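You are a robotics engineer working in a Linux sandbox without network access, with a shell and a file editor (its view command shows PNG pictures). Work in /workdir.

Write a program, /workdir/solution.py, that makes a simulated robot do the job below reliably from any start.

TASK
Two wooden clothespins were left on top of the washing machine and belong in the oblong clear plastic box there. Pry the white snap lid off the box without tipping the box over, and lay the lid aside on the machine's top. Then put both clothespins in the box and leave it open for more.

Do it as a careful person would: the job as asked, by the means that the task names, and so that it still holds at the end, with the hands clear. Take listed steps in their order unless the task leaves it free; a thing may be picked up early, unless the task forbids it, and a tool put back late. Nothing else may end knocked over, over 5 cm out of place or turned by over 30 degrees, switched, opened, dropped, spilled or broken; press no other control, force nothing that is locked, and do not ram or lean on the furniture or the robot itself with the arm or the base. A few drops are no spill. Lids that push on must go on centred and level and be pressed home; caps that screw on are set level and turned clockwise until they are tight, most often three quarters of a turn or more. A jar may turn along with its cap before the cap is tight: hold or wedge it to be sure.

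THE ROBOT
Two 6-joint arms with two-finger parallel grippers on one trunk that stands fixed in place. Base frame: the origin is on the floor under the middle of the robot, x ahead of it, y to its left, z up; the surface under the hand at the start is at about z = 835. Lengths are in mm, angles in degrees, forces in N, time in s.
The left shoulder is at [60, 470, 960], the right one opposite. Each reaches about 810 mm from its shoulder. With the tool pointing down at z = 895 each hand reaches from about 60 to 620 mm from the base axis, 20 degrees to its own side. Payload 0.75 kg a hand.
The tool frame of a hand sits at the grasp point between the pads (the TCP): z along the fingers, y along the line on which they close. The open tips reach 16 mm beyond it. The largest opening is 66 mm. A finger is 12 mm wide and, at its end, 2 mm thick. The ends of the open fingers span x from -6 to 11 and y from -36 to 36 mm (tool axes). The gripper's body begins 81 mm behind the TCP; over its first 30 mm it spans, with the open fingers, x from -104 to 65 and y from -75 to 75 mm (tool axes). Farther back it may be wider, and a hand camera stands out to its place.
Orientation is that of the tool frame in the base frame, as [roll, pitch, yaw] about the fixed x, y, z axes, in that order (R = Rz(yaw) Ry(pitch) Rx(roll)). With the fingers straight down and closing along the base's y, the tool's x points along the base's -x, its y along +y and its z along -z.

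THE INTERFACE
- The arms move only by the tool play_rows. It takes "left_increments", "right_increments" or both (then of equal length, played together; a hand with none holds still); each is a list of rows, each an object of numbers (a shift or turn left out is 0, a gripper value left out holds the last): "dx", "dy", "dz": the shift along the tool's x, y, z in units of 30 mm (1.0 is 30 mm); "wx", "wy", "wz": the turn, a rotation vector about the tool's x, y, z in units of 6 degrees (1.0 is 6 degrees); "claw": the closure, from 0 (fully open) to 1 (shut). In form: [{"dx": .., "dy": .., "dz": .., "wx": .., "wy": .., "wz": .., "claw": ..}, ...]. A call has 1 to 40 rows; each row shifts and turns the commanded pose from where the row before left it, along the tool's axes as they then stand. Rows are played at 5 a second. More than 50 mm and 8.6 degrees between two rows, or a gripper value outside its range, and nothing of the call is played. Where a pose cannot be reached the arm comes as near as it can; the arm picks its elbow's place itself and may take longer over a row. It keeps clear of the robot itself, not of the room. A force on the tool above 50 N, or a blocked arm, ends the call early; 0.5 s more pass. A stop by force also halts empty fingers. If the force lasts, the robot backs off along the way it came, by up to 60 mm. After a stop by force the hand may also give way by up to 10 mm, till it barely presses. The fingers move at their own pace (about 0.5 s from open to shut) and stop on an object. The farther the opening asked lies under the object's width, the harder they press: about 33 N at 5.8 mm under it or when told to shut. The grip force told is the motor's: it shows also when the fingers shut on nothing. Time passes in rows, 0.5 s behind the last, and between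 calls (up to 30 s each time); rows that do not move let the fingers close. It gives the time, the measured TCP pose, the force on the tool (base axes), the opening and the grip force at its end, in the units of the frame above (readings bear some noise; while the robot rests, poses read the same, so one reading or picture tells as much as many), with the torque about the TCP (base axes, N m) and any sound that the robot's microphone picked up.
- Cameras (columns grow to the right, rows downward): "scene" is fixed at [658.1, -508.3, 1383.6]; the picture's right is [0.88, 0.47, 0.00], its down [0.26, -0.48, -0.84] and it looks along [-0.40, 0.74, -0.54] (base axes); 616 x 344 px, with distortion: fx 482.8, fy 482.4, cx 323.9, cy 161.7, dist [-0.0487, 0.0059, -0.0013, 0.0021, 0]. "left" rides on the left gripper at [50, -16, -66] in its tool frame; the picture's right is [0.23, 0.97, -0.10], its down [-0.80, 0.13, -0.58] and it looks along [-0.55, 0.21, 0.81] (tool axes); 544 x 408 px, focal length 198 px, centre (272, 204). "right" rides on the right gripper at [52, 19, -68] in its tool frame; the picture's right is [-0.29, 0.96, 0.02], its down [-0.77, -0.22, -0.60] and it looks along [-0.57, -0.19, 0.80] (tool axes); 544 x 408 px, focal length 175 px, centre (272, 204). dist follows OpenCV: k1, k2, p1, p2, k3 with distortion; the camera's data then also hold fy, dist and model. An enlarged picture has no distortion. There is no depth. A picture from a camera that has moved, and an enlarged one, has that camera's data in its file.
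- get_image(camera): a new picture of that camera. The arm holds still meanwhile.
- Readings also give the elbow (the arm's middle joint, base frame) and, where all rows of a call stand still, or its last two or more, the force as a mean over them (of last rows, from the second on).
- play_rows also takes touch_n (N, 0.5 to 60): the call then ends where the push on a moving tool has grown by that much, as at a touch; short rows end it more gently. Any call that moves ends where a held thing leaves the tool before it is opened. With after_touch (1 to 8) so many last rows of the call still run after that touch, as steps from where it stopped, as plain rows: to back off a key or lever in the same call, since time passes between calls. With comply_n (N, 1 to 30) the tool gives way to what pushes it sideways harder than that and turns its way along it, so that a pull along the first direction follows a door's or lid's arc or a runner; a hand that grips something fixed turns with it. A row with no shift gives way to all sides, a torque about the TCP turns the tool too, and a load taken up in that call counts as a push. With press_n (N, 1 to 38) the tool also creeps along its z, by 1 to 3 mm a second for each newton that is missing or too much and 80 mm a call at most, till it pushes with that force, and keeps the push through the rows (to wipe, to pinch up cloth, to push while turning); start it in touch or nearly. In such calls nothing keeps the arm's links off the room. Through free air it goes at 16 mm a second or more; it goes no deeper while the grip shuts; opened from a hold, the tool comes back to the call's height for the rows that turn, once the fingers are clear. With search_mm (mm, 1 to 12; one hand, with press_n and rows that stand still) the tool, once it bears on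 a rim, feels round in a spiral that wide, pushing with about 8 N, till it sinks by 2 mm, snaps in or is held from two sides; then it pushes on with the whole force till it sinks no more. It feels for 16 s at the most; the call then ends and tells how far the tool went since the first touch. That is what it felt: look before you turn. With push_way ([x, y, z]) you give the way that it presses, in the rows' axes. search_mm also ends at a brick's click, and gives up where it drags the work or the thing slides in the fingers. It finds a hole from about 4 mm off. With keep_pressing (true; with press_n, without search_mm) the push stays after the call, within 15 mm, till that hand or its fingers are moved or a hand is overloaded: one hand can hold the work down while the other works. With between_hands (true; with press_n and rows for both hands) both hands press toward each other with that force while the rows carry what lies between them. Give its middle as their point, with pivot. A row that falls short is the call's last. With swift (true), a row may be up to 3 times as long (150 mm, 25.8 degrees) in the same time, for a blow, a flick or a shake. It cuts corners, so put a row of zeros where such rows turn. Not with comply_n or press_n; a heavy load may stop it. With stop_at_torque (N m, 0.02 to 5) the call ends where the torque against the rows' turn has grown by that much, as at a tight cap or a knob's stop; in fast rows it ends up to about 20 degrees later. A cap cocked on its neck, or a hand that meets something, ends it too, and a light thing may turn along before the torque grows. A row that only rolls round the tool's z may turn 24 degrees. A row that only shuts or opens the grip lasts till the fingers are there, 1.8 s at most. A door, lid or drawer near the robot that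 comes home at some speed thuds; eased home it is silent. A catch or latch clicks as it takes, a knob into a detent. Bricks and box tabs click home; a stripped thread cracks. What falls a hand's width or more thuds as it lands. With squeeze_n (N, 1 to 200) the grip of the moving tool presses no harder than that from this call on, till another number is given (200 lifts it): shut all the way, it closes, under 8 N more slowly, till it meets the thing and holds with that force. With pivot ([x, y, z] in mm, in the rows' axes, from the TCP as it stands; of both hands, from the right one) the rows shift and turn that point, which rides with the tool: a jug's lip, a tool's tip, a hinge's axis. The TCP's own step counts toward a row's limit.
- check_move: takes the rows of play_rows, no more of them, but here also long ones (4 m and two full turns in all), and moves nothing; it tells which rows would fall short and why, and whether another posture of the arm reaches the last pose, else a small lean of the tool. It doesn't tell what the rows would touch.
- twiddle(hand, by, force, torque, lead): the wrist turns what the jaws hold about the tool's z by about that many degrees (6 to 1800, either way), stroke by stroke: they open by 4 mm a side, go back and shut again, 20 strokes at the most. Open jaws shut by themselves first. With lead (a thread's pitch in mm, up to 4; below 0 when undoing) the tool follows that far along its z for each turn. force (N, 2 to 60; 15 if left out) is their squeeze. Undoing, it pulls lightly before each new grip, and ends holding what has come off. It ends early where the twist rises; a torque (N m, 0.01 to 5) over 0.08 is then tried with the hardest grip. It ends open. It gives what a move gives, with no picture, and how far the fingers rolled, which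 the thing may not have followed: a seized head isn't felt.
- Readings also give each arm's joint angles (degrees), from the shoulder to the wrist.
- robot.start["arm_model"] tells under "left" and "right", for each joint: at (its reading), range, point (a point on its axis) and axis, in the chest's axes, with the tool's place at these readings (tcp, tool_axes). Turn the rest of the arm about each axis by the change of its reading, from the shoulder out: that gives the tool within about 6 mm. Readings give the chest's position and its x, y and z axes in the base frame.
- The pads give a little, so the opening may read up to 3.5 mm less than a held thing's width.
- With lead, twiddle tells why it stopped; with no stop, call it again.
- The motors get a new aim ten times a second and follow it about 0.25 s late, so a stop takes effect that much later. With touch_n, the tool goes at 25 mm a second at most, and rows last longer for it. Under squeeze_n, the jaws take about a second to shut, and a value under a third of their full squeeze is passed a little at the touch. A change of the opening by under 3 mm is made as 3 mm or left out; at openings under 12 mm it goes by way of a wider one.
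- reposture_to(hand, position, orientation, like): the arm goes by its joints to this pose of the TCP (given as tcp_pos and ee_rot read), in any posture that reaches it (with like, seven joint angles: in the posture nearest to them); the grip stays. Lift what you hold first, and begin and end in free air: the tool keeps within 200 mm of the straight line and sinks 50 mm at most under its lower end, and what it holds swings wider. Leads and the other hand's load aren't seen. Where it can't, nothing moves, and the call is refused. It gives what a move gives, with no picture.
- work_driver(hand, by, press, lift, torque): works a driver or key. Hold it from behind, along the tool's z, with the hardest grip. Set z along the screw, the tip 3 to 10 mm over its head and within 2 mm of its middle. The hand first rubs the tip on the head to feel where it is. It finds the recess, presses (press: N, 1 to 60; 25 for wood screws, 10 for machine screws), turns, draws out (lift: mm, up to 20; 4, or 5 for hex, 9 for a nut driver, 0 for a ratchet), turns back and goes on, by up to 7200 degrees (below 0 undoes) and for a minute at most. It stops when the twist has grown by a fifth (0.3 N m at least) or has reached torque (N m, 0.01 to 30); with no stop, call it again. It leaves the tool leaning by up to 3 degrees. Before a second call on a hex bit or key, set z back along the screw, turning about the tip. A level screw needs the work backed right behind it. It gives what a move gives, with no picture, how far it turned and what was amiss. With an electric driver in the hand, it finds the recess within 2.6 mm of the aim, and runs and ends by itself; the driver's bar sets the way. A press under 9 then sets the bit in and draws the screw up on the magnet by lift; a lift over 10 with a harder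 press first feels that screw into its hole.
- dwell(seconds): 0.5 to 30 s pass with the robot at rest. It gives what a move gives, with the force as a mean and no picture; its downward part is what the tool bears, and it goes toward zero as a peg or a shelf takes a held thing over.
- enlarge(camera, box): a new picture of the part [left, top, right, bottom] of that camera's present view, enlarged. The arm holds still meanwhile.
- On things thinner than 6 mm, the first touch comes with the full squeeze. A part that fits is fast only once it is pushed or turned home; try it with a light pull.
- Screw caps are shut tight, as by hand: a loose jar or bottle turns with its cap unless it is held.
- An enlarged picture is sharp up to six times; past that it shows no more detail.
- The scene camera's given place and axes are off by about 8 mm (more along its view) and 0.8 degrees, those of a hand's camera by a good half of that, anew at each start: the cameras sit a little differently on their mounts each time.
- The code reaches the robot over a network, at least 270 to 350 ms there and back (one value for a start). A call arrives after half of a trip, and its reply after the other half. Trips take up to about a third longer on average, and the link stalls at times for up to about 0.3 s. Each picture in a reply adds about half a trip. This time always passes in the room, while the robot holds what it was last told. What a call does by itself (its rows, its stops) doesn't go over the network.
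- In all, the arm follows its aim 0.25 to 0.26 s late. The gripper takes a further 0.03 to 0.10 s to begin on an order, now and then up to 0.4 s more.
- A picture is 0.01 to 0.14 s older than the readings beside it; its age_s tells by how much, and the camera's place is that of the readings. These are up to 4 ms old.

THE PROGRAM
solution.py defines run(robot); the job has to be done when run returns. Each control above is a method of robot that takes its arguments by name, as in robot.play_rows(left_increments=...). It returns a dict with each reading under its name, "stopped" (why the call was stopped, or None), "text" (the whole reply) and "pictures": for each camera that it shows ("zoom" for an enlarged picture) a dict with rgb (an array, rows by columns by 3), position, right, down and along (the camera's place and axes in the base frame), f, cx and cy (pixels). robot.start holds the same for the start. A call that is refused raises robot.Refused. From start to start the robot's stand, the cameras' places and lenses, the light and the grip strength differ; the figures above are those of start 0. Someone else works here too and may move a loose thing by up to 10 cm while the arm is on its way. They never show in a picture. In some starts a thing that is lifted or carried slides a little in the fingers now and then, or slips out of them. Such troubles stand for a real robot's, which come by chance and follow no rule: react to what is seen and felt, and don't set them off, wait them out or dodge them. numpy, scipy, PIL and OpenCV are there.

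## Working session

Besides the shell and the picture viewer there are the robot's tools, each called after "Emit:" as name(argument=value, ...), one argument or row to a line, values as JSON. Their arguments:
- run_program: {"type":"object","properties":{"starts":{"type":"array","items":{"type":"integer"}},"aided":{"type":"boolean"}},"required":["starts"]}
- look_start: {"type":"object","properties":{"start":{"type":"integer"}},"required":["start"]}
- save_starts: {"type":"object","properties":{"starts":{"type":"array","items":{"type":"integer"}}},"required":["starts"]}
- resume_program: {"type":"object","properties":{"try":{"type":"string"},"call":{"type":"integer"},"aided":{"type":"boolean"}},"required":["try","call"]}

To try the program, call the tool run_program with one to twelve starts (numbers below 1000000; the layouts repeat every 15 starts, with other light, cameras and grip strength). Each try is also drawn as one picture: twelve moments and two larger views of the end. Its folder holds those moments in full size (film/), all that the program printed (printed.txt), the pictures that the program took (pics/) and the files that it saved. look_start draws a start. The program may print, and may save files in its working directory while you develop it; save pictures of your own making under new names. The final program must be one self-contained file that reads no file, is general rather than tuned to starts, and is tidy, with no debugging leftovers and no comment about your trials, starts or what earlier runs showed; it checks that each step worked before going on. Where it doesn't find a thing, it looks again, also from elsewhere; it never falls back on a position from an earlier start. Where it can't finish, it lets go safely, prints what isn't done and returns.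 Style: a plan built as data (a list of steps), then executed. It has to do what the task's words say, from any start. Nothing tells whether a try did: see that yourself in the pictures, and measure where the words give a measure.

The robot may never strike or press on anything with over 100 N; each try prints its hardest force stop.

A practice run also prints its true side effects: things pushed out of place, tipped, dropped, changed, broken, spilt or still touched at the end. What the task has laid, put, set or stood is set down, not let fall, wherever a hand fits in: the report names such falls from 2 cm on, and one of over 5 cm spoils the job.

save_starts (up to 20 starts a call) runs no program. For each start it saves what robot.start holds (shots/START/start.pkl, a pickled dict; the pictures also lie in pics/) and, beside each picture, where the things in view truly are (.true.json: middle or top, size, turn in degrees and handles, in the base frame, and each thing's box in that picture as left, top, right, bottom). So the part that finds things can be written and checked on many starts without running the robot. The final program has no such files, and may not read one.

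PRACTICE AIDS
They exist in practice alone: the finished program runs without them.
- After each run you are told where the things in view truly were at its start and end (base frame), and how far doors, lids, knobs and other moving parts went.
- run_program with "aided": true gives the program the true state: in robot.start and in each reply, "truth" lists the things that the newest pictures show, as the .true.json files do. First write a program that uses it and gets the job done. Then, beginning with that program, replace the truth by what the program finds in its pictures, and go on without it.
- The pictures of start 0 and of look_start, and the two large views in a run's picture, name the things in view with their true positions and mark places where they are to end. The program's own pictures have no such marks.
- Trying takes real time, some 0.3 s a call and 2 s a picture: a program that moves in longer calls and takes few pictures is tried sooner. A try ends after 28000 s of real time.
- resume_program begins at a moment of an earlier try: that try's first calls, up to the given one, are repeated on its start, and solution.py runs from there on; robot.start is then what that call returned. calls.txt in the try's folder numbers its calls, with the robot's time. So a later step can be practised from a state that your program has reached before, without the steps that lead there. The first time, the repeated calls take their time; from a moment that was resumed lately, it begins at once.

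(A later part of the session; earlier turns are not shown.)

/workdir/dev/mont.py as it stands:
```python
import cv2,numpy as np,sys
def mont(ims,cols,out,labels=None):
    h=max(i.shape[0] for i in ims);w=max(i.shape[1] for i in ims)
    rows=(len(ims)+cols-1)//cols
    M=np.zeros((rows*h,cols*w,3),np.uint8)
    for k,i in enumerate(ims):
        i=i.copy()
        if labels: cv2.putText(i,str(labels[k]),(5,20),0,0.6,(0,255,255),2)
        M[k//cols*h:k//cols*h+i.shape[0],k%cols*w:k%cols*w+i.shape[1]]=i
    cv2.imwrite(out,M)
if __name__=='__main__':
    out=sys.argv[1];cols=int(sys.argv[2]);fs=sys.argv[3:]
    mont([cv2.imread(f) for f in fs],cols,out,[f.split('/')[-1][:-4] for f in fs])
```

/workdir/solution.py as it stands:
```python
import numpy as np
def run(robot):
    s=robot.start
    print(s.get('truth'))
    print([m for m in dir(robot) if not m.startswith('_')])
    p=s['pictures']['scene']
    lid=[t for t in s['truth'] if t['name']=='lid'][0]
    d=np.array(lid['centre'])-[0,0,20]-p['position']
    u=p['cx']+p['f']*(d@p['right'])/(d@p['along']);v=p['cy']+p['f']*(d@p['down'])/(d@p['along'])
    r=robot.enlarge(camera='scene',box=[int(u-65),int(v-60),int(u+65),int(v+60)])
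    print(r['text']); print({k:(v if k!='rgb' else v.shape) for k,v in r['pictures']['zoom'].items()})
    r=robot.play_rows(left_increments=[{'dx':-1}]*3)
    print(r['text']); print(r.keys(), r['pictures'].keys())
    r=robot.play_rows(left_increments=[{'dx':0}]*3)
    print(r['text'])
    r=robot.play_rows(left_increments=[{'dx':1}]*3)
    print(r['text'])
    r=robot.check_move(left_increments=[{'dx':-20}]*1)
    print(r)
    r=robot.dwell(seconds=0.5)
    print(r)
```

Emit:
run_program(
  starts=[0,13,5],
  aided=true,
)

```text
start 0: the program ran to its end; ended at 7 s after 6 calls; force stops 0; side effects: none; picture: runs/002_start0/film.png
truly, at the start (base frame, mm): food box middle [416.0, -8.0, 877.0], turned 96.0 degrees; wooden clothespin middle [438.0, 168.0, 854.0], turned 96.0 degrees; wooden clothespin middle [534.0, 173.0, 854.0], turned -161.0 degrees; lid middle [416.0, -8.0, 906.0], turned 96.0 degrees; washing machine program dial middle [290.0, 4.0, 773.0], turned to -0.0 degrees (shut 0.0, open 315.0); washing machine power button middle [314.0, -149.0, 757.0], slid to -0.0 (shut 0.0, open 2.0); washing machine soap drawer middle [362.0, 193.0, 766.0], slid to 0.0 (shut 0.0, open 200.0); washing machine start button middle [325.0, -254.0, 757.0], slid to -0.0 (shut 0.0, open 2.0)
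truly, at the end (base frame, mm): food box middle [416.0, -8.0, 877.0], turned 96.0 degrees; wooden clothespin middle [438.0, 168.0, 854.0], turned 96.0 degrees; wooden clothespin middle [534.0, 173.0, 854.0], turned -161.0 degrees; lid middle [416.0, -8.0, 906.0], turned 96.0 degrees; washing machine program dial middle [290.0, 4.0, 773.0], turned to -0.0 degrees (shut 0.0, open 315.0); washing machine soap drawer middle [362.0, 193.0, 766.0], slid to 0.0 (shut 0.0, open 200.0); washing machine power button middle [314.0, -149.0, 757.0], slid to -0.0 (shut 0.0, open 2.0); washing machine start button middle [325.0, -254.0, 757.0], slid to -0.0 (shut 0.0, open 2.0)
truly, parts that move: washing machine program dial turns from 0 (shut) to 315 (open) degrees: -0 at the start, -0 to -0 on the way, -0 at the end; washing machine power button slides from 0 (shut) to 2 (open) mm: -0 at the start, -0 to -0 on the way, -0 at the end; washing machine soap drawer slides from 0 (shut) to 200 (open) mm: 0 at the start, 0 to 0 on the way, 0 at the end; washing machine start button slides from 0 (shut) to 2 (open) mm: -0 at the start, -0 to -0 on the way, -0 at the end
t_ft_torque: [0.39, -0.13, 0.03]\nright_finger_gap: 66.1\nright_grip_force: 0.0\nright_joint angles: [60.5, 18.6, 0.0, 58.5, 0.0, 103.6, 60.5]\nright_elbow: [135.1, -336.9, 1224.9]\nchest position: [-0.1, 0.1, 960.0]\nchest axes: [[1.0, 0.0, 0.0], [0.0, 1.0, 0.0], [0.0, 0.0, 1.0]]', 'time': 6.5, 'left_tcp_pos': [263.6, 122.1, 1083.6], 'left_ee_rot': [178.2, -1.1, 180.0], 'left_ft_force': [12.0, -17.6, 8.1], 'left_mean force': [11.51, -18.1, 8.92], 'left_ft_torque': [0.3, 0.19, 0.01], 'left_finger_gap': 66.1, 'left_grip_force': 0.2, 'left_joint angles': [59.6, 10.5, 0.0, 72.0, 0.1, 99.6, 59.6], 'left_elbow': [116.9,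 371.9, 1243.9], 'right_tcp_pos': [277.6, -85.2, 1092.2], 'right_ee_rot': [-179.3, -0.3, 180.0], 'right_ft_force': [-2.4, -6.6, -5.9], 'right_mean force': [-3.51, -6.0, -5.2], 'right_ft_torque': [0.39, -0.13, 0.03], 'right_finger_gap': 66.1, 'right_grip_force': 0.0, 'right_joint angles': [60.5, 18.6, 0.0, 58.5, 0.0, 103.6, 60.5], 'right_elbow': [135.1, -336.9, 1224.9], 'chest position': [-0.1, 0.1, 960.0], 'chest axes': [[1.0, 0.0, 0.0], [0.0, 1.0, 0.0], [0.0, 0.0, 1.0]], 'truth': [{'name': 'food box', 'centre': [416.0, -8.0, 877.0], 'size': [163.0, 90.0, 61.0], 'yaw': 96.0, 'tilt': 0, 'foot_top_z': [847.0, 907.0]}, {'name': 'wooden clothespin', 'centre': [438.0, 168.0, 854.0], 'size': [105.0, 14.0, 14.0], 'yaw': 96.0, 'tilt': 0, 'foot_top_z': [847.0, 861.0]}, {'name': 'wooden clothespin', 'centre': [534.0, 173.0, 854.0], 'size': [105.0, 14.0, 14.0], 'yaw': -161.0, 'tilt': 0, 'foot_top_z': [847.0, 861.0]}, {'name': 'lid', 'centre': [416.0, -8.0, 906.0], 'size': [170.0, 98.0, 17.0], 'yaw': 96.0, 'tilt': 0, 'foot_top_z': [898.0, 915.0]}, {'name': 'washing machine program dial', 'centre': [290.0, 4.0, 773.0], 'handles': [[288.0, 4.0, 773.0]], 'moves': 'turns', 'axis': [0.99, 0.1, 0.0], 'pivot': [300.0, 5.0, 773.0], 'now': -0.0, 'shut_open': [0.0, 315.0]}, {'name': 'washing machine soap drawer', 'centre': [362.0, 193.0, 766.0], 'handles': [[257.0, 187.0, 748.0]], 'moves': 'slides', 'axis': [-0.99, -0.1, 0.0], 'now': 0.0, 'shut_open': [0.0, 200.0]}, {'name': 'washing machine power button', 'centre': [314.0, -149.0, 757.0], 'handles': [[313.0, -149.0, 757.0]], 'moves': 'slides', 'axis': [0.99, 0.1, 0.0], 'now': -0.0, 'shut_open': [0.0, 2.0]}, {'name': 'washing machine start button', 'centre': [325.0, -254.0, 757.0], 'handles': [[324.0, -254.0, 757.0]], 'moves': 'slides', 'axis':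 [0.99, 0.1, 0.0], 'now': -0.0, 'shut_open': [0.0, 2.0]}], 'pictures': {}}

start 13: the program ran to its end; ended at 7 s after 6 calls; force stops 0; side effects: none; picture: runs/002_start13/film.png
truly, at the start (base frame, mm): food box middle [461.0, -64.0, 875.0], turned 96.0 degrees; wooden clothespin middle [482.0, 112.0, 853.0], turned 96.0 degrees; wooden clothespin middle [580.0, 114.0, 853.0], turned 173.0 degrees; lid middle [461.0, -64.0, 903.0], turned 96.0 degrees; washing machine program dial middle [335.0, -53.0, 773.0], turned to -0.0 degrees (shut 0.0, open 315.0); washing machine soap drawer middle [405.0, 136.0, 766.0], slid to 0.0 (shut 0.0, open 200.0); washing machine power button middle [360.0, -206.0, 757.0], slid to -0.0 (shut 0.0, open 2.0); tumble dryer start button middle [281.0, 313.0, 757.0], slid to -0.0 (shut 0.0, open 2.0); washing machine start button middle [372.0, -311.0, 757.0], slid to -0.0 (shut 0.0, open 2.0)
truly, at the end (base frame, mm): food box middle [461.0, -64.0, 875.0], turned 96.0 degrees; wooden clothespin middle [482.0, 112.0, 853.0], turned 96.0 degrees; wooden clothespin middle [580.0, 114.0, 853.0], turned 173.0 degrees; lid middle [461.0, -64.0, 903.0], turned 96.0 degrees; washing machine program dial middle [335.0, -53.0, 773.0], turned to -0.0 degrees (shut 0.0, open 315.0); washing machine soap drawer middle [405.0, 136.0, 766.0], slid to 0.0 (shut 0.0, open 200.0); washing machine power button middle [360.0, -206.0, 757.0], slid to -0.0 (shut 0.0, open 2.0); tumble dryer start button middle [281.0, 313.0, 757.0], slid to -0.0 (shut 0.0, open 2.0); washing machine start button middle [372.0, -311.0, 757.0], slid to -0.0 (shut 0.0, open 2.0)
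truly, parts that move: washing machine program dial turns from 0 (shut) to 315 (open) degrees: -0 at the start, -0 to -0 on the way, -0 at the end; washing machine soap drawer slides from 0 (shut) to 200 (open) mm: 0 at the start, 0 to 0 on the way, 0 at the end; washing machine power button slides from 0 (shut) to 2 (open) mm: -0 at the start, -0 to -0 on the way, -0 at the end; tumble dryer start button slides from 0 (shut) to 2 (open) mm: -0 at the start, -0 to -0 on the way, -0 at the end; washing machine start button slides from 0 (shut) to 2 (open) mm: -0 at the start, -0 to -0 on the way, -0 at the end
959.9]\nchest axes: [[1.0, 0.0, 0.0], [0.0, 1.0, 0.0], [0.0, 0.0, 1.0]]', 'time': 6.6, 'left_tcp_pos': [274.3, 101.1, 1082.1], 'left_ee_rot': [178.2, -0.9, 179.9], 'left_ft_force': [11.1, -17.6, 9.4], 'left_mean force': [11.43, -18.0, 9.15], 'left_ft_torque': [0.3, 0.23, -0.06], 'left_finger_gap': 66.1, 'left_grip_force': 0.0, 'left_joint angles': [59.9, 15.5, 0.0, 65.2, -0.1, 101.4, 59.7], 'left_elbow': [129.0, 350.9, 1233.0], 'right_tcp_pos': [265.9, -116.0, 1090.1], 'right_ee_rot': [-179.5, -0.4, -180.0], 'right_ft_force': [-3.1, -4.4, -4.0], 'right_mean force': [-3.18, -4.26, -4.23], 'right_ft_torque': [0.24, -0.27, -0.04], 'right_finger_gap': 66.1, 'right_grip_force': 0.1, 'right_joint angles': [59.8, 11.0, 0.0, 70.1, 0.1, 99.6, 59.7], 'right_elbow': [118.1, -369.8, 1242.8], 'chest position': [-0.0, 0.1, 959.9], 'chest axes': [[1.0, 0.0, 0.0], [0.0, 1.0, 0.0], [0.0, 0.0, 1.0]], 'truth': [{'name': 'food box', 'centre': [461.0, -64.0, 875.0], 'size': [155.0, 86.0, 58.0], 'yaw': 96.0, 'tilt': 0, 'foot_top_z': [846.0, 904.0]}, {'name': 'wooden clothespin', 'centre': [482.0, 112.0, 853.0], 'size': [100.0, 13.0, 13.0], 'yaw': 96.0, 'tilt': 0, 'foot_top_z': [846.0, 860.0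]}, {'name': 'wooden clothespin', 'centre': [580.0, 114.0, 853.0], 'size': [100.0, 13.0, 13.0], 'yaw': 173.0, 'tilt': 0, 'foot_top_z': [846.0, 860.0]}, {'name': 'lid', 'centre': [461.0, -64.0, 903.0], 'size': [162.0, 93.0, 16.0], 'yaw': 96.0, 'tilt': 0, 'foot_top_z': [895.0, 911.0]}, {'name': 'washing machine program dial', 'centre': [335.0, -53.0, 773.0], 'handles': [[333.0, -53.0, 773.0]], 'moves': 'turns', 'axis': [0.99, 0.11, 0.0], 'pivot': [345.0, -52.0, 773.0], 'now': -0.0, 'shut_open': [0.0, 315.0]}, {'name': 'washing machine soap drawer', 'centre': [405.0, 136.0, 766.0], 'handles': [[300.0, 129.0, 747.0]], 'moves': 'slides', 'axis': [-0.99, -0.11, 0.0], 'now': 0.0, 'shut_open': [0.0, 200.0]}, {'name': 'washing machine power button', 'centre': [360.0, -206.0, 757.0], 'handles': [[359.0, -207.0, 757.0]], 'moves': 'slides', 'axis': [0.99, 0.11, 0.0], 'now': -0.0, 'shut_open': [0.0, 2.0]}, {'name': 'tumble dryer start button', 'centre': [281.0, 313.0, 757.0], 'handles': [[280.0, 313.0, 757.0]], 'moves': 'slides', 'axis': [0.99, 0.11, 0.0], 'now': -0.0, 'shut_open': [0.0, 2.0]}, {'name': 'washing machine start button', 'centre': [372.0, -311.0, 757.0], 'handles': [[370.0, -311.0, 757.0]], 'moves': 'slides', 'axis': [0.99, 0.11, 0.0], 'now': -0.0, 'shut_open': [0.0, 2.0]}], 'pictures': {}}

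start 5: the program ran to its end; ended at 7 s after 6 calls; force stops 0; side effects: none; picture: runs/002_start5/film.png
truly, at the start (base frame, mm): food box middle [466.0, -48.0, 873.0], turned 91.0 degrees; wooden clothespin middle [502.0, 125.0, 851.0], turned 91.0 degrees; wooden clothespin middle [598.0, 135.0, 851.0], turned -159.0 degrees; lid middle [466.0, -48.0, 900.0], turned 91.0 degrees; washing machine program dial middle [341.0, -25.0, 771.0], turned to -0.0 degrees (shut 0.0, open 315.0); washing machine power button middle [352.0, -180.0, 755.0], slid to -0.0 (shut 0.0, open 2.0); washing machine soap drawer middle [429.0, 157.0, 764.0], slid to 0.0 (shut 0.0, open 200.0); washing machine start button middle [354.0, -285.0, 755.0], slid to -0.0 (shut 0.0, open 2.0)
truly, at the end (base frame, mm): food box middle [466.0, -48.0, 873.0], turned 91.0 degrees; wooden clothespin middle [502.0, 125.0, 851.0], turned 91.0 degrees; wooden clothespin middle [598.0, 135.0, 851.0], turned -159.0 degrees; lid middle [466.0, -48.0, 900.0], turned 91.0 degrees; washing machine program dial middle [341.0, -25.0, 771.0], turned to -0.0 degrees (shut 0.0, open 315.0); washing machine power button middle [352.0, -180.0, 755.0], slid to -0.0 (shut 0.0, open 2.0); washing machine soap drawer middle [429.0, 157.0, 764.0], slid to 0.0 (shut 0.0, open 200.0); washing machine start button middle [354.0, -285.0, 755.0], slid to -0.0 (shut 0.0, open 2.0)
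truly, parts that move: washing machine program dial turns from 0 (shut) to 315 (open) degrees: -0 at the start, -0 to -0 on the way, -0 at the end; washing machine power button slides from 0 (shut) to 2 (open) mm: -0 at the start, -0 to -0 on the way, -0 at the end; washing machine soap drawer slides from 0 (shut) to 200 (open) mm: 0 at the start, 0 to 0 on the way, 0 at the end; washing machine start button slides from 0 (shut) to 2 (open) mm: -0 at the start, -0 to -0 on the way, -0 at the end
rque: [0.11, -0.17, -0.02]\nright_finger_gap: 65.9\nright_grip_force: 0.0\nright_joint angles: [59.6, 8.5, 0.0, 74.1, 0.1, 98.2, 59.6]\nright_elbow: [112.1, -380.9, 1248.1]\nchest position: [0.1, -0.1, 959.9]\nchest axes: [[1.0, 0.0, 0.0], [0.0, 1.0, 0.0], [0.0, 0.0, 1.0]]', 'time': 6.7, 'left_tcp_pos': [278.4, 89.8, 1076.8], 'left_ee_rot': [178.5, -1.1, 179.9], 'left_ft_force': [13.8, -22.5, 11.3], 'left_mean force': [14.05, -22.31, 10.75], 'left_ft_torque': [0.36, 0.22, -0.05], 'left_finger_gap': 65.9, 'left_grip_force': 0.1, 'left_joint angles': [60.0, 18.0, 0.0, 62.5, 0.3, 101.4, 59.8], 'left_elbow': [134.9, 341.0, 1226.9], 'right_tcp_pos': [261.2, -126.6, 1087.0], 'right_ee_rot': [-179.3, -0.4, 180.0], 'right_ft_force': [-1.7, 1.6, 0.1], 'right_mean force': [-0.37, 0.6, 0.12], 'right_ft_torque': [0.11, -0.17, -0.02], 'right_finger_gap': 65.9, 'right_grip_force': 0.0, 'right_joint angles': [59.6, 8.5, 0.0, 74.1, 0.1, 98.2, 59.6], 'right_elbow': [112.1, -380.9, 1248.1], 'chest position': [0.1, -0.1, 959.9], 'chest axes': [[1.0, 0.0, 0.0], [0.0, 1.0, 0.0], [0.0, 0.0, 1.0]], 'truth': [{'name': 'food box', 'centre': [466.0, -48.0, 873.0], 'size': [152.0, 85.0, 57.0], 'yaw': 91.0, 'tilt': 0, 'foot_top_z': [845.0, 902.0]}, {'name': 'wooden clothespin', 'centre': [502.0, 125.0, 851.0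], 'size': [98.0, 13.0, 13.0], 'yaw': 91.0, 'tilt': 0, 'foot_top_z': [845.0, 858.0]}, {'name': 'wooden clothespin', 'centre': [598.0, 135.0, 851.0], 'size': [98.0, 13.0, 13.0], 'yaw': -159.0, 'tilt': 0, 'foot_top_z': [845.0, 858.0]}, {'name': 'lid', 'centre': [466.0, -48.0, 900.0], 'size': [159.0, 92.0, 16.0], 'yaw': 91.0, 'tilt': 0, 'foot_top_z': [893.0, 908.0]}, {'name': 'washing machine program dial', 'centre': [341.0, -25.0, 771.0], 'handles': [[339.0, -25.0, 771.0]], 'moves': 'turns', 'axis': [1.0, 0.02, 0.0], 'pivot': [351.0, -25.0, 771.0], 'now': -0.0, 'shut_open': [0.0, 315.0]}, {'name': 'washing machine power button', 'centre': [352.0, -180.0, 755.0], 'handles': [[350.0, -180.0, 755.0]], 'moves': 'slides', 'axis': [1.0, 0.02, 0.0], 'now': -0.0, 'shut_open': [0.0, 2.0]}, {'name': 'washing machine soap drawer', 'centre': [429.0, 157.0, 764.0], 'handles': [[324.0, 159.0, 746.0]], 'moves': 'slides', 'axis': [-1.0, -0.02, 0.0], 'now': 0.0, 'shut_open': [0.0, 200.0]}, {'name': 'washing machine start button', 'centre': [354.0, -285.0, 755.0], 'handles': [[352.0, -285.0, 755.0]], 'moves': 'slides', 'axis': [1.0, 0.02, 0.0], 'now': -0.0, 'shut_open': [0.0, 2.0]}], 'pictures': {}}
```

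```bash
cd /workdir; ls -R runs/002_start0 | head -50; cut -c1-400 runs/002_start0/printed.txt | grep -v "chest\|right_\|elbow" ; cat runs/002_start0/calls.txt; grep -n "check\|fall" runs/002_start0/printed.txt | cut -c1-1000
```

```text
runs/002_start0:
calls.txt
film
film.png
pics
printed.txt
solution.py

runs/002_start0/film:
00_0s.png
01_0s.png
02_0s.png
03_5s.png
04_5s.png
05_5s.png
06_5s.png
07_5s.png
08_5s.png
09_7s.png
10_7s.png
11_7s.png

runs/002_start0/pics:
000_left.json
000_left.png
000_right.json
000_right.png
000_scene.json
000_scene.png
001_zoom.json
001_zoom.png
[{'name': 'food box', 'centre': [416.0, -8.0, 877.0], 'size': [163.0, 90.0, 61.0], 'yaw': 96.0, 'tilt': 0, 'foot_top_z': [847.0, 907.0]}, {'name': 'wooden clothespin', 'centre': [438.0, 168.0, 854.0], 'size': [105.0, 14.0, 14.0], 'yaw': 96.0, 'tilt': 0, 'foot_top_z': [847.0, 861.0]}, {'name': 'wooden clothespin', 'centre': [534.0, 173.0, 854.0], 'size': [105.0, 14.0, 14.0], 'yaw': -161.0, 'tilt': 
['Refused', 'start']
2.87 times; it has an f, cx and cy of its own
{'position': array([ 658.1, -508.3, 1383.6]), 'right': array([0.8819, 0.4714, 0.    ]), 'down': array([ 0.2556, -0.4783, -0.8402]), 'along': array([-0.396 ,  0.741 , -0.5423]), 'f': 1383.8, 'cx': 267.6, 'cy': -46.9, 'age_s': 0.057, 'rgb': (346, 616, 3)}
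time: 1.8
left_tcp_pos: [349.1, 125.1, 1093.4]
left_ee_rot: [179.6, -0.4, -179.9]
left_ft_force: [-13.4, 16.3, -13.1]
left_ft_torque: [-0.22, -0.21, 0.03]
left_finger_gap: 66.1
left_grip_force: 0.1
left_joint angles: [50.0, 20.6, 0.0, 55.3, 0.0, 104.7, 50.1]
left joints allow a turn about the tool's z of: [220.0, -120.0]
time: 3.3
left_tcp_pos: [349.7, 124.6, 1093.3]
left_ee_rot: [179.6, -0.4, -180.0]
left_ft_force: [-15.2, 16.9, -13.0]
left_mean force: [-15.42, 17.33, -13.38]
left_ft_torque: [-0.19, -0.27, 0.03]
left_finger_gap: 66.1
left_grip_force: 0.1
left_joint angles: [50.0, 20.8, 0.0, 55.0, 0.0, 104.8, 50.0]
left joints allow a turn about the tool's z of: [220.0, -120.0]
time: 4.8
left_tcp_pos: [264.6, 122.1, 1084.3]
left_ee_rot: [178.2, -1.1, 180.0]
left_ft_force: [10.6, -18.2, 8.3]
left_ft_torque: [0.28, 0.11, -0.01]
left_finger_gap: 66.1
left_grip_force: 0.1
left_joint angles: [59.5, 10.6, 0.0, 71.8, 0.1, 99.7, 59.5]
left joints allow a turn about the tool's z of: [230.0, -110.0]
{'stopped': None, 'text': 'left hand would fall short: row 1 (row 1: the arm is stretched; short by 434.0 mm and 0.0 degrees; no clear posture reaches the last pose from here)', 'left hand would fall short': 'row 1 (row 1: the arm is stretched; short by 434.0 mm and 0.0 degrees; no clear posture reaches the last pose from here)', 'truth': [{'name': 'food box', 'centre': [416.0, -8.0, 877.0], 'size
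1 0.2 s enlarge
2 1.8 s play_rows
3 3.3 s play_rows
4 4.8 s play_rows
5 5.1 s check_move
6 6.5 s dwell
68:{'stopped': None, 'text': 'left hand would fall short: row 1 (row 1: the arm is stretched; short by 434.0 mm and 0.0 degrees; no clear posture reaches the last pose from here)', 'left hand would fall short': 'row 1 (row 1: the arm is stretched; short by 434.0 mm and 0.0 degrees; no clear posture reaches the last pose from here)', 'truth': [{'name': 'food box', 'centre': [416.0, -8.0, 877.0], 'size': [163.0, 90.0, 61.0], 'yaw': 96.0, 'tilt': 0, 'foot_top_z': [847.0, 907.0]}, {'name': 'wooden clothespin', 'centre': [438.0, 168.0, 854.0], 'size': [105.0, 14.0, 14.0], 'yaw': 96.0, 'tilt': 0, 'foot_top_z': [847.0, 861.0]}, {'name': 'wooden clothespin', 'centre': [534.0, 173.0, 854.0], 'size': [105.0, 14.0, 14.0], 'yaw': -161.0, 'tilt': 0, 'foot_top_z': [847.0, 861.0]}, {'name': 'lid', 'centre': [416.0, -8.0, 906.0], 'size': [170.0, 98.0, 17.0], 'yaw': 96.0, 'tilt': 0, 'foot_top_z': [898.0, 915.0]}, {'name': 'washing machine program dial', 'centre': [290.0, 4.0, 773.0], 'handles': [[288.0
```

```bash
cd /workdir; python3 -c "
import sys;sys.path.insert(0,'dev')
from mont import *
mont([cv2.resize(cv2.imread(f'runs/002_start{i}/pics/001_zoom.png')[:,140:480],None,fx=1.8,fy=1.8,interpolation=cv2.INTER_CUBIC) for i in (0,13,5)],3,'dev/m1.png')
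"; sed -n 4,25p runs/002_start0/printed.txt | cut -c1-200
```

```text
{'position': array([ 658.1, -508.3, 1383.6]), 'right': array([0.8819, 0.4714, 0.    ]), 'down': array([ 0.2556, -0.4783, -0.8402]), 'along': array([-0.396 ,  0.741 , -0.5423]), 'f': 1383.8, 'cx': 267.
time: 1.8
left_tcp_pos: [349.1, 125.1, 1093.4]
left_ee_rot: [179.6, -0.4, -179.9]
left_ft_force: [-13.4, 16.3, -13.1]
left_ft_torque: [-0.22, -0.21, 0.03]
left_finger_gap: 66.1
left_grip_force: 0.1
left_joint angles: [50.0, 20.6, 0.0, 55.3, 0.0, 104.7, 50.1]
left_elbow: [164.0, 345.9, 1219.9]
right_tcp_pos: [277.6, -85.2, 1092.2]
right_ee_rot: [-179.3, -0.3, 180.0]
right_ft_force: [-2.9, -5.7, -5.3]
right_ft_torque: [0.34, -0.16, 0.03]
right_finger_gap: 66.1
right_grip_force: 0.1
right_joint angles: [60.5, 18.6, 0.0, 58.5, 0.0, 103.6, 60.5]
right_elbow: [135.1, -336.9, 1224.9]
left joints allow a turn about the tool's z of: [220.0, -120.0]
chest position: [-0.1, 0.1, 960.0]
chest axes: [[1.0, 0.0, 0.0], [0.0, 1.0, 0.0], [0.0, 0.0, 1.0]]
dict_keys(['stopped', 'text', 'time', 'left_tcp_pos', 'left_ee_rot', 'left_ft_force', 'left_ft_torque', 'left_finger_gap', 'left_grip_force', 'left_joint angles', 'left_elbow', 'right_tcp_pos', 'right
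```

View /workdir/dev/m1.png

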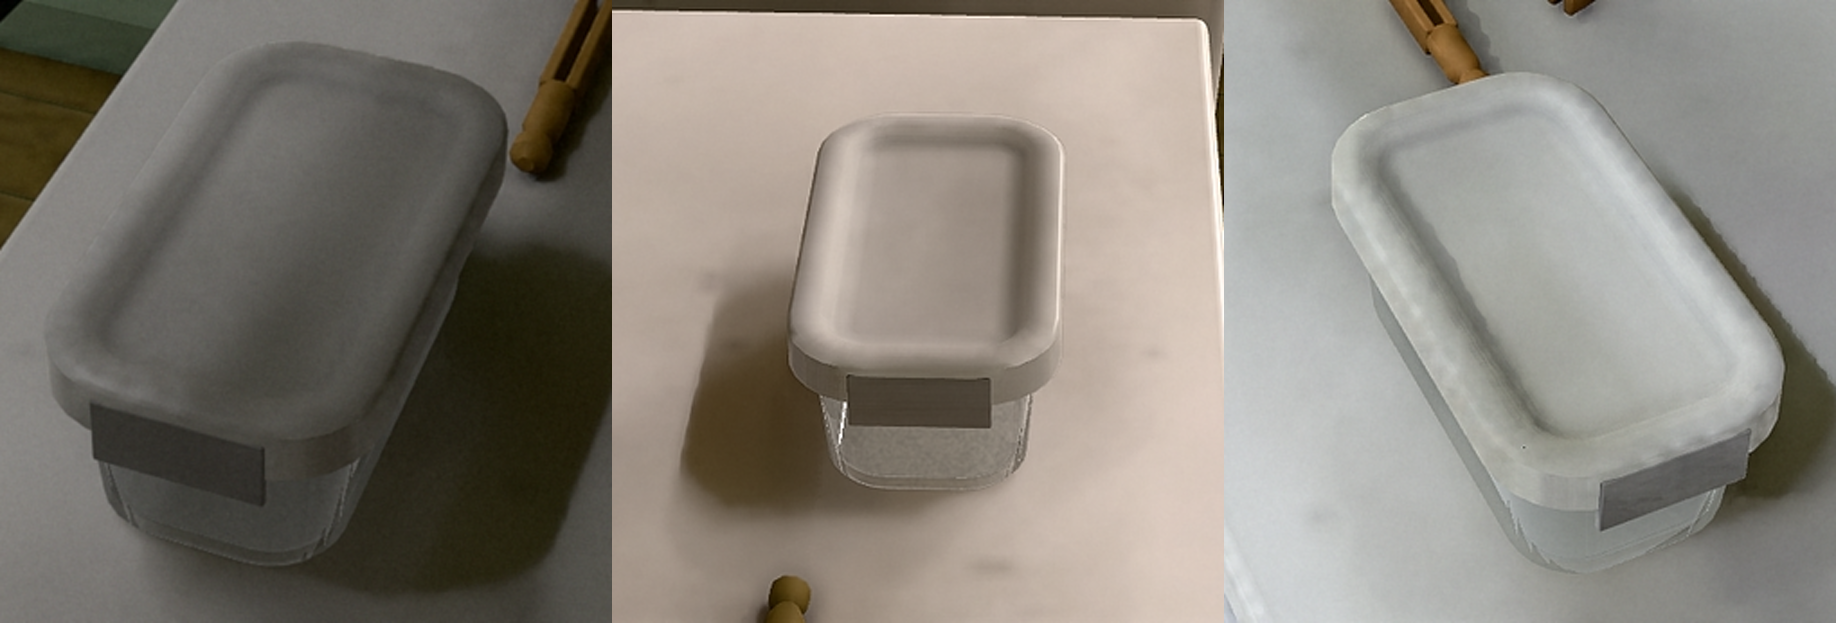

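```bash
cd /workdir; cat > dev/lib0.py <<'E'
import numpy as np, pickle, cv2
from scipy.spatial.transform import Rotation as Rot
np.set_printoptions(precision=1,suppress=True,linewidth=200)
def rot(rpy): return Rot.from_euler('xyz',rpy,degrees=True).as_matrix()
def rv(v): return Rot.from_rotvec(np.asarray(v,float),degrees=True).as_matrix()
def logr(R): return Rot.from_matrix(R).as_rotvec(degrees=True)
def unit(v): v=np.asarray(v,float); return v/np.linalg.norm(v)
def frame(z,x):
    z=unit(z); x=np.asarray(x,float); x=unit(x-z*(x@z)); return np.column_stack([x,np.cross(z,x),z])
DOWN=frame([0,0,-1],[-1,0,0])
class Bot:
    def __init__(s,robot):
        s.r=robot; s.last=robot.start; s.log=[]
        s.cmd={h:s.pose(h) for h in('left','right')}
        s.note('start',{},robot.start)
    def pose(s,h): return np.array(s.last[h+'_tcp_pos']),rot(s.last[h+'_ee_rot'])
    def note(s,name,kw,rep):
        if 'left_tcp_pos' in rep: s.last=rep
        if 'truth' in rep: s.truth=rep['truth']
        d={k:v for k,v in rep.items() if k!='pictures'}
        d['pictures']={c:{k:v for k,v in p.items() if k!='rgb'} for c,p in rep.get('pictures',{}).items()}
        s.log.append((name,{k:v for k,v in kw.items() if 'incr' not in k},dict(s.cmd),d))
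        pickle.dump(s.log,open('log.pkl','wb'))
    def call(s,name,**kw):
        rep=getattr(s.r,name)(**kw); s.note(name,kw,rep); return rep
    def thing(s,name,k=0): return [t for t in s.truth if t['name']==name][k]
    def move(s,step=30,turn=7,claw={},n=None,**kw):
        goals={h:kw.pop(h) for h in('left','right') if h in kw}
        for h in claw: goals.setdefault(h,s.cmd[h])
        N=n or 1
        for h,(p,R) in goals.items():
            p0,R0=s.cmd[h]
            N=max(N,int(np.ceil(np.linalg.norm(p-p0)/step)),int(np.ceil(np.linalg.norm(logr(R0.T@R))/turn)))
        rows={}
        for h,(p,R) in goals.items():
            p0,R0=s.cmd[h]; w=logr(R0.T@R)/N; rows[h]=[]
            for i in range(N):
                d=(R0@rv(w*i)).T@(np.asarray(p)-p0)/N/30
                row=dict(zip(['dx','dy','dz','wx','wy','wz'],map(float,[*d,*(w/6)])))
                if h in claw: row['claw']=claw[h]
                rows[h].append(row)
            s.cmd[h]=(np.asarray(p,float),R)
        for i in range(0,N,40):
            rep=s.call('play_rows',**{h+'_increments':r[i:i+40] for h,r in rows.items()},**kw)
            if rep['stopped']:
                print('STOPPED',rep['stopped']); break
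        return rep
    def show(s,h,tag=''):
        p,R=s.pose(h); c,C=s.cmd[h]; L=s.last
        extra={k:v for k,v in L.items() if not any(k.startswith(x) for x in('left','right','chest','text','time','truth','pictures','stopped','arm_model'))}
        print(len(s.log)-1,tag,h[0],'t',L['time'],'p',p,'err',p-c,logr(R@C.T),'F',L[h+'_ft_force'],'gap',L[h+'_finger_gap'],L[h+'_grip_force'],extra or '')
    def things(s,*names):
        print('     ',' | '.join(f"{t['name'][-4:]} {t['centre']} y{t['yaw']} t{t['tilt']}" for t in s.truth if t['name'] in (names or('food box','lid'))))
E
cat > dev/e1.py <<'E'
def run(robot):
    b=Bot(robot)
    lid=b.thing('lid'); c=np.array(lid['centre']); a=np.radians(lid['yaw']); u=np.array([np.cos(a),np.sin(a),0]); v=np.array([u[1],-u[0],0]); Z=np.array([0,0,1.])
    z0=b.thing('food box')['foot_top_z'][0]
    c[2]=z0
    b.move(left=(np.array([350,250,1100.]),DOWN)); b.show('left')
    for i in range(2): b.move(left=b.cmd['left']); b.show('left')
    th=np.radians(45)
    R=frame(u*np.cos(th)-Z*np.sin(th),-Z)
    b.move(right=(c-u*170+Z*150,R)); b.show('right')
    b.call('get_image',camera='right')
    b.move(right=(c-u*120+Z*40,R),step=15); b.show('right')
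    b.call('get_image',camera='right')
    b.call('get_image',camera='scene')
    b.move(right=(c-u*120+Z*150,R),step=25); b.show('right')
    R=frame(v*np.cos(th)-Z*np.sin(th),-Z)
    b.move(right=(c-u*80-v*90+Z*150,R),step=25); b.show('right')
    b.move(right=(c-u*80-v*80+Z*35,R),step=15); b.show('right')
    p=b.call('get_image',camera='right')['pictures']['right']
    d=c-u*80+Z*45-p['position']
    x=p['cx']+p['f']*(d@p['right'])/(d@p['along']);y=p['cy']+p['f']*(d@p['down'])/(d@p['along'])
    print(x,y)
    b.call('enlarge',camera='right',box=[max(0,int(x-100)),max(0,int(y-75)),min(544,int(x+100)),min(408,int(y+75))])
    b.call('get_image',camera='scene')
E
cat dev/lib0.py dev/e1.py > solution.py
```

```text
(no output)
```

Emit:
run_program(
  starts=[13],
  aided=true,
)

```text
start 13: the program ran to its end; ended at 22 s after 14 calls; force stops 0; side effects: none; picture: runs/003_start13/film.png
truly, at the start (base frame, mm): food box middle [461.0, -64.0, 875.0], turned 96.0 degrees; wooden clothespin middle [482.0, 112.0, 853.0], turned 96.0 degrees; wooden clothespin middle [580.0, 114.0, 853.0], turned 173.0 degrees; lid middle [461.0, -64.0, 903.0], turned 96.0 degrees; washing machine program dial middle [335.0, -53.0, 773.0], turned to -0.0 degrees (shut 0.0, open 315.0); washing machine soap drawer middle [405.0, 136.0, 766.0], slid to 0.0 (shut 0.0, open 200.0); washing machine power button middle [360.0, -206.0, 757.0], slid to -0.0 (shut 0.0, open 2.0); tumble dryer start button middle [281.0, 313.0, 757.0], slid to -0.0 (shut 0.0, open 2.0); washing machine start button middle [372.0, -311.0, 757.0], slid to -0.0 (shut 0.0, open 2.0)
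truly, at the end (base frame, mm): food box middle [461.0, -64.0, 875.0], turned 96.0 degrees; wooden clothespin middle [482.0, 112.0, 853.0], turned 96.0 degrees; food box top [461.0, -64.0, 850.0], turned 96.0 degrees; wooden clothespin middle [580.0, 114.0, 853.0], turned 173.0 degrees; lid middle [461.0, -64.0, 903.0], turned 96.0 degrees; washing machine power button middle [360.0, -206.0, 757.0], slid to -0.0 (shut 0.0, open 2.0); washing machine program dial middle [335.0, -53.0, 773.0], turned to -0.0 degrees (shut 0.0, open 315.0); washing machine start button middle [372.0, -311.0, 757.0], slid to -0.0 (shut 0.0, open 2.0); washing machine soap drawer middle [405.0, 136.0, 766.0], slid to 0.0 (shut 0.0, open 200.0); green goblet middle [760.0, 206.0, 921.0], turned -96.0 degrees
truly, parts that move: washing machine program dial turns from 0 (shut) to 315 (open) degrees: -0 at the start, -0 to -0 on the way, -0 at the end; washing machine soap drawer slides from 0 (shut) to 200 (open) mm: 0 at the start, 0 to 0 on the way, 0 at the end; washing machine power button slides from 0 (shut) to 2 (open) mm: -0 at the start, -0 to -0 on the way, -0 at the end; tumble dryer start button slides from 0 (shut) to 2 (open) mm: -0 at the start, -0 to -0 on the way, -0 at the end; washing machine start button slides from 0 (shut) to 2 (open) mm: -0 at the start, -0 to -0 on the way, -0 at the end
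1  l t 1.9 p [ 350.6  247.6 1095.3] err [ 0.6 -2.4 -4.7] [0.5 0.7 0.2] F [11.5, -10.6, 8.1] gap 66.1 0.1 
2  l t 3.0 p [ 350.8  248.1 1095.2] err [ 0.8 -1.9 -4.8] [0.5 0.7 0.2] F [12.8, -11.4, 7.0] gap 66.1 0.0 
3  l t 4.1 p [ 350.8  248.1 1095.2] err [ 0.8 -1.9 -4.8] [0.5 0.7 0.2] F [13.3, -10.9, 9.3] gap 66.1 0.0 
4  r t 8.0 p [ 476.1 -232.9  997.6] err [-2.7  0.2  1.6] [ 0.3  0.2 -0.2] F [-15.4, -2.3, -1.7] gap 66.1 0.0 
6  r t 11.3 p [ 474.8 -183.   892.6] err [1.3 0.3 6.6] [ 0.6 -0.3  0. ] F [2.1, -0.1, 5.1] gap 66.1 0.1 
9  r t 14.3 p [ 472.9 -182.7  978.7] err [ -0.6   0.6 -17.3] [-0.2  2.  -0. ] F [0.4, 1.1, -7.4] gap 66.1 0.0 
10  r t 17.8 p [ 379.5 -154.4  998.6] err [-0.4 -1.4  2.6] [ 0.7 -0.2  0. ] F [-5.2, -10.7, -1.8] gap 66.1 0.0 
11  r t 20.3 p [ 390.1 -148.6  888.8] err [0.3 3.3 7.8] [ 1.  -0.5 -0.2] F [-1.2, 2.6, 5.6] gap 66.1 0.1 
276.294517430517 232.8782645658117
```

```bash
cd /workdir; ls runs/003_start13/pics/*.png; python3 dev/mont.py dev/m1.png 3 $(ls runs/003_start13/pics/*.png | grep -v 000_)
```

```text
runs/003_start13/pics/000_left.png
runs/003_start13/pics/000_right.png
runs/003_start13/pics/000_scene.png
runs/003_start13/pics/006_right.png
runs/003_start13/pics/008_right.png
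runs/003_start13/pics/009_scene.png
runs/003_start13/pics/014_right.png
runs/003_start13/pics/015_zoom.png
runs/003_start13/pics/016_scene.png
```

View /workdir/dev/m1.png

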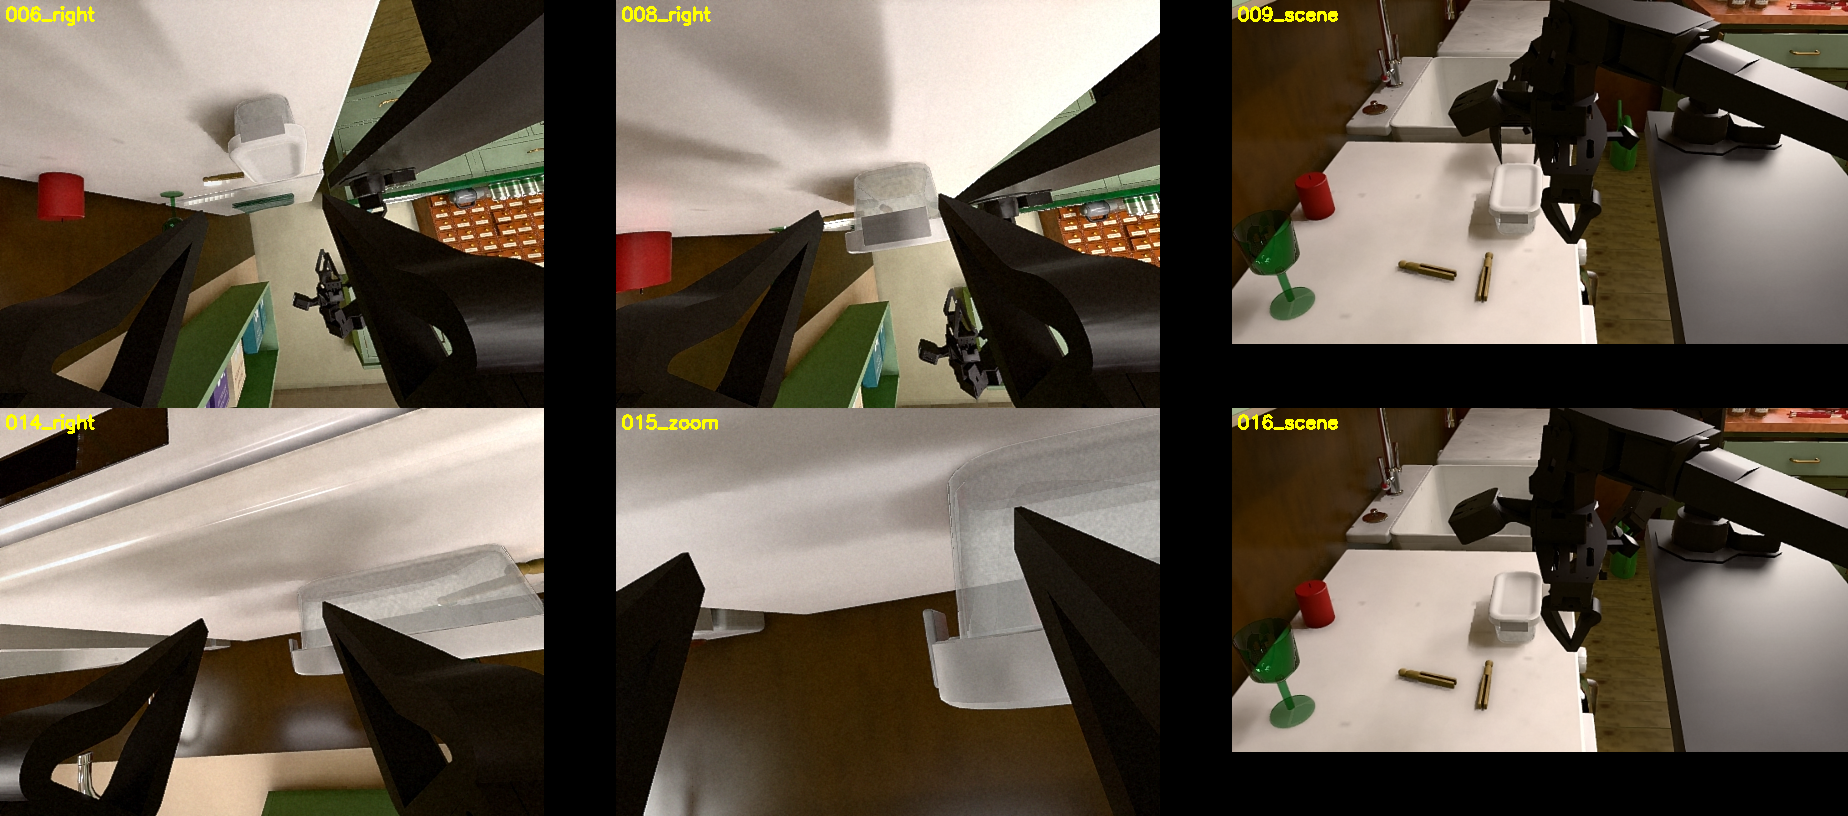

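```bash
cd /workdir; cat > dev/kin.py <<'E'
class Kin:
    J=[0,1,3,4,5,6]
    def __init__(s,start,h):
        m=start['arm_model'][h]; o=np.array(start['chest position'])
        s.q0=np.array(m['at'])[s.J]; s.pt=np.array(m['point'])[s.J]+o; s.ax=np.array([unit(a) for a in np.array(m['axis'])[s.J]])
        s.p0=np.array(m['tcp'])+o; s.R0=Rot.from_matrix(np.array(m['tool_axes']).T).as_matrix(); s.range=np.array(m['range'])[s.J]
    def fk(s,q):
        R=np.eye(3); t=np.zeros(3); P=[];A=[]
        for a,p,d in zip(s.ax,s.pt,np.asarray(q)-s.q0):
            P.append(R@p+t); A.append(R@a); Q=rv(a*d); t=t+R@(p-Q@p); R=R@Q
        p=R@s.p0+t; A=np.array(A); s.P=np.array(P)
        return p,R@s.R0,np.vstack([np.cross(A,p-s.P).T*np.pi/180,A.T])
    def ik(s,p,R,q):
        q=np.array(q,float)
        for i in range(60):
            p1,R1,J=s.fk(q); e=np.r_[p-p1,logr(R@R1.T)]
            if np.abs(e).max()<1e-3: break
            d=np.linalg.solve(J.T@J+1e-4*np.eye(6),J.T@e); q+=d*min(1,15/np.abs(d).max())
        return q
E
cat > dev/e2.py <<'E'
def run(robot):
    b=Bot(robot); rng=np.random.default_rng(1); Z=np.array([0,0,1.])
    for k in range(8):
        g={}
        for h,sg in(('left',1),('right',-1)):
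            th=np.radians(rng.uniform(20,90)); az=np.radians(rng.uniform(30,90))
            d=np.array([np.cos(az),-sg*np.sin(az),0])
            g[h]=(np.array([rng.uniform(380,520),sg*rng.uniform(130,180),rng.uniform(990,1030)]),frame(d*np.cos(th)-Z*np.sin(th),-Z-d)@rv([0,0,rng.uniform(-60,60)]))
        b.move(**g)
        for j in range(8):
            b.move(**{h:(g[h][0]+rng.normal(size=3)*10,g[h][1]@rv(rng.normal(size=3)*2)) for h in g},n=2)
            b.call('dwell',seconds=0.5)
E
cat dev/lib0.py dev/kin.py dev/e2.py > solution.py
```

```text
(no output)
```

Emit:
run_program(
  starts=[9,10],
  aided=true,
)

```text
start 9: the program ran to its end; ended at 194 s after 136 calls; force stops 0; side effects: none; picture: runs/004_start9/film.png
truly, at the start (base frame, mm): food box middle [439.0, -59.0, 887.0], turned 91.0 degrees; wooden clothespin middle [475.0, 115.0, 864.0], turned 91.0 degrees; wooden clothespin middle [569.0, 109.0, 864.0], turned -166.0 degrees; lid middle [439.0, -59.0, 916.0], turned 91.0 degrees; washing machine power button middle [326.0, -191.0, 768.0], slid to -0.0 (shut 0.0, open 2.0); washing machine program dial middle [314.0, -37.0, 784.0], turned to -0.0 degrees (shut 0.0, open 315.0); washing machine soap drawer middle [401.0, 146.0, 777.0], slid to 0.0 (shut 0.0, open 200.0); washing machine start button middle [329.0, -296.0, 768.0], slid to -0.0 (shut 0.0, open 2.0)
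truly, at the end (base frame, mm): food box middle [439.0, -59.0, 887.0], turned 91.0 degrees; wooden clothespin middle [475.0, 115.0, 864.0], turned 91.0 degrees; wooden clothespin middle [569.0, 109.0, 864.0], turned -166.0 degrees; lid middle [439.0, -59.0, 916.0], turned 91.0 degrees; washing machine soap drawer middle [401.0, 146.0, 777.0], slid to 0.0 (shut 0.0, open 200.0); washing machine program dial middle [314.0, -37.0, 784.0], turned to -0.0 degrees (shut 0.0, open 315.0); washing machine power button middle [326.0, -191.0, 768.0], slid to -0.0 (shut 0.0, open 2.0); washing machine start button middle [329.0, -296.0, 768.0], slid to -0.0 (shut 0.0, open 2.0); pillar candle middle [776.0, -108.0, 892.0], turned 106.0 degrees; hand towel middle [542.0, 596.0, 869.0], its own corners [[684.0, 498.0, 861.0], [686.0, 506.0, 867.0], [689.0, 513.0, 873.0], [670.0, 497.0, 877.0]], 26% lying open
truly, parts that move: washing machine power button slides from 0 (shut) to 2 (open) mm: -0 at the start, -0 to -0 on the way, -0 at the end; washing machine program dial turns from 0 (shut) to 315 (open) degrees: -0 at the start, -0 to -0 on the way, -0 at the end; washing machine soap drawer slides from 0 (shut) to 200 (open) mm: 0 at the start, 0 to 0 on the way, 0 at the end; washing machine start button slides from 0 (shut) to 2 (open) mm: -0 at the start, -0 to -0 on the way, -0 at the end

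start 10: the program ran to its end; ended at 180 s after 136 calls; force stops 0; side effects: none; picture: runs/004_start10/film.png
truly, at the start (base frame, mm): food box middle [454.0, -101.0, 874.0], turned 85.0 degrees; wooden clothespin middle [508.0, 68.0, 852.0], turned 85.0 degrees; wooden clothespin middle [605.0, 56.0, 852.0], turned -176.0 degrees; lid middle [454.0, -101.0, 902.0], turned 85.0 degrees; washing machine program dial middle [332.0, -66.0, 772.0], turned to -0.0 degrees (shut 0.0, open 315.0); washing machine soap drawer middle [438.0, 106.0, 765.0], slid to 0.0 (shut 0.0, open 200.0); washing machine power button middle [328.0, -222.0, 756.0], slid to -0.0 (shut 0.0, open 2.0)
truly, at the end (base frame, mm): food box middle [454.0, -101.0, 874.0], turned 85.0 degrees; wooden clothespin middle [508.0, 68.0, 852.0], turned 85.0 degrees; wooden clothespin middle [605.0, 56.0, 852.0], turned -176.0 degrees; lid middle [454.0, -101.0, 902.0], turned 85.0 degrees; washing machine soap drawer middle [438.0, 106.0, 765.0], slid to 0.0 (shut 0.0, open 200.0); washing machine program dial middle [332.0, -66.0, 772.0], turned to -0.0 degrees (shut 0.0, open 315.0); washing machine power button middle [328.0, -222.0, 756.0], slid to -0.0 (shut 0.0, open 2.0); pillar candle middle [751.0, -172.0, 881.0], turned 44.0 degrees; hand towel middle [623.0, 539.0, 857.0], its own corners [[755.0, 427.0, 849.0], [758.0, 436.0, 855.0], [762.0, 442.0, 861.0], [741.0, 428.0, 865.0]], 26% lying open
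truly, parts that move: washing machine program dial turns from 0 (shut) to 315 (open) degrees: -0 at the start, -0 to -0 on the way, -0 at the end; washing machine soap drawer slides from 0 (shut) to 200 (open) mm: 0 at the start, 0 to 0 on the way, 0 at the end; washing machine power button slides from 0 (shut) to 2 (open) mm: -0 at the start, -0 to -0 on the way, -0 at the end; tumble dryer program dial turns from 0 (shut) to 315 (open) degrees: -0 at the start, -0 to -0 on the way, -0 at the end
```

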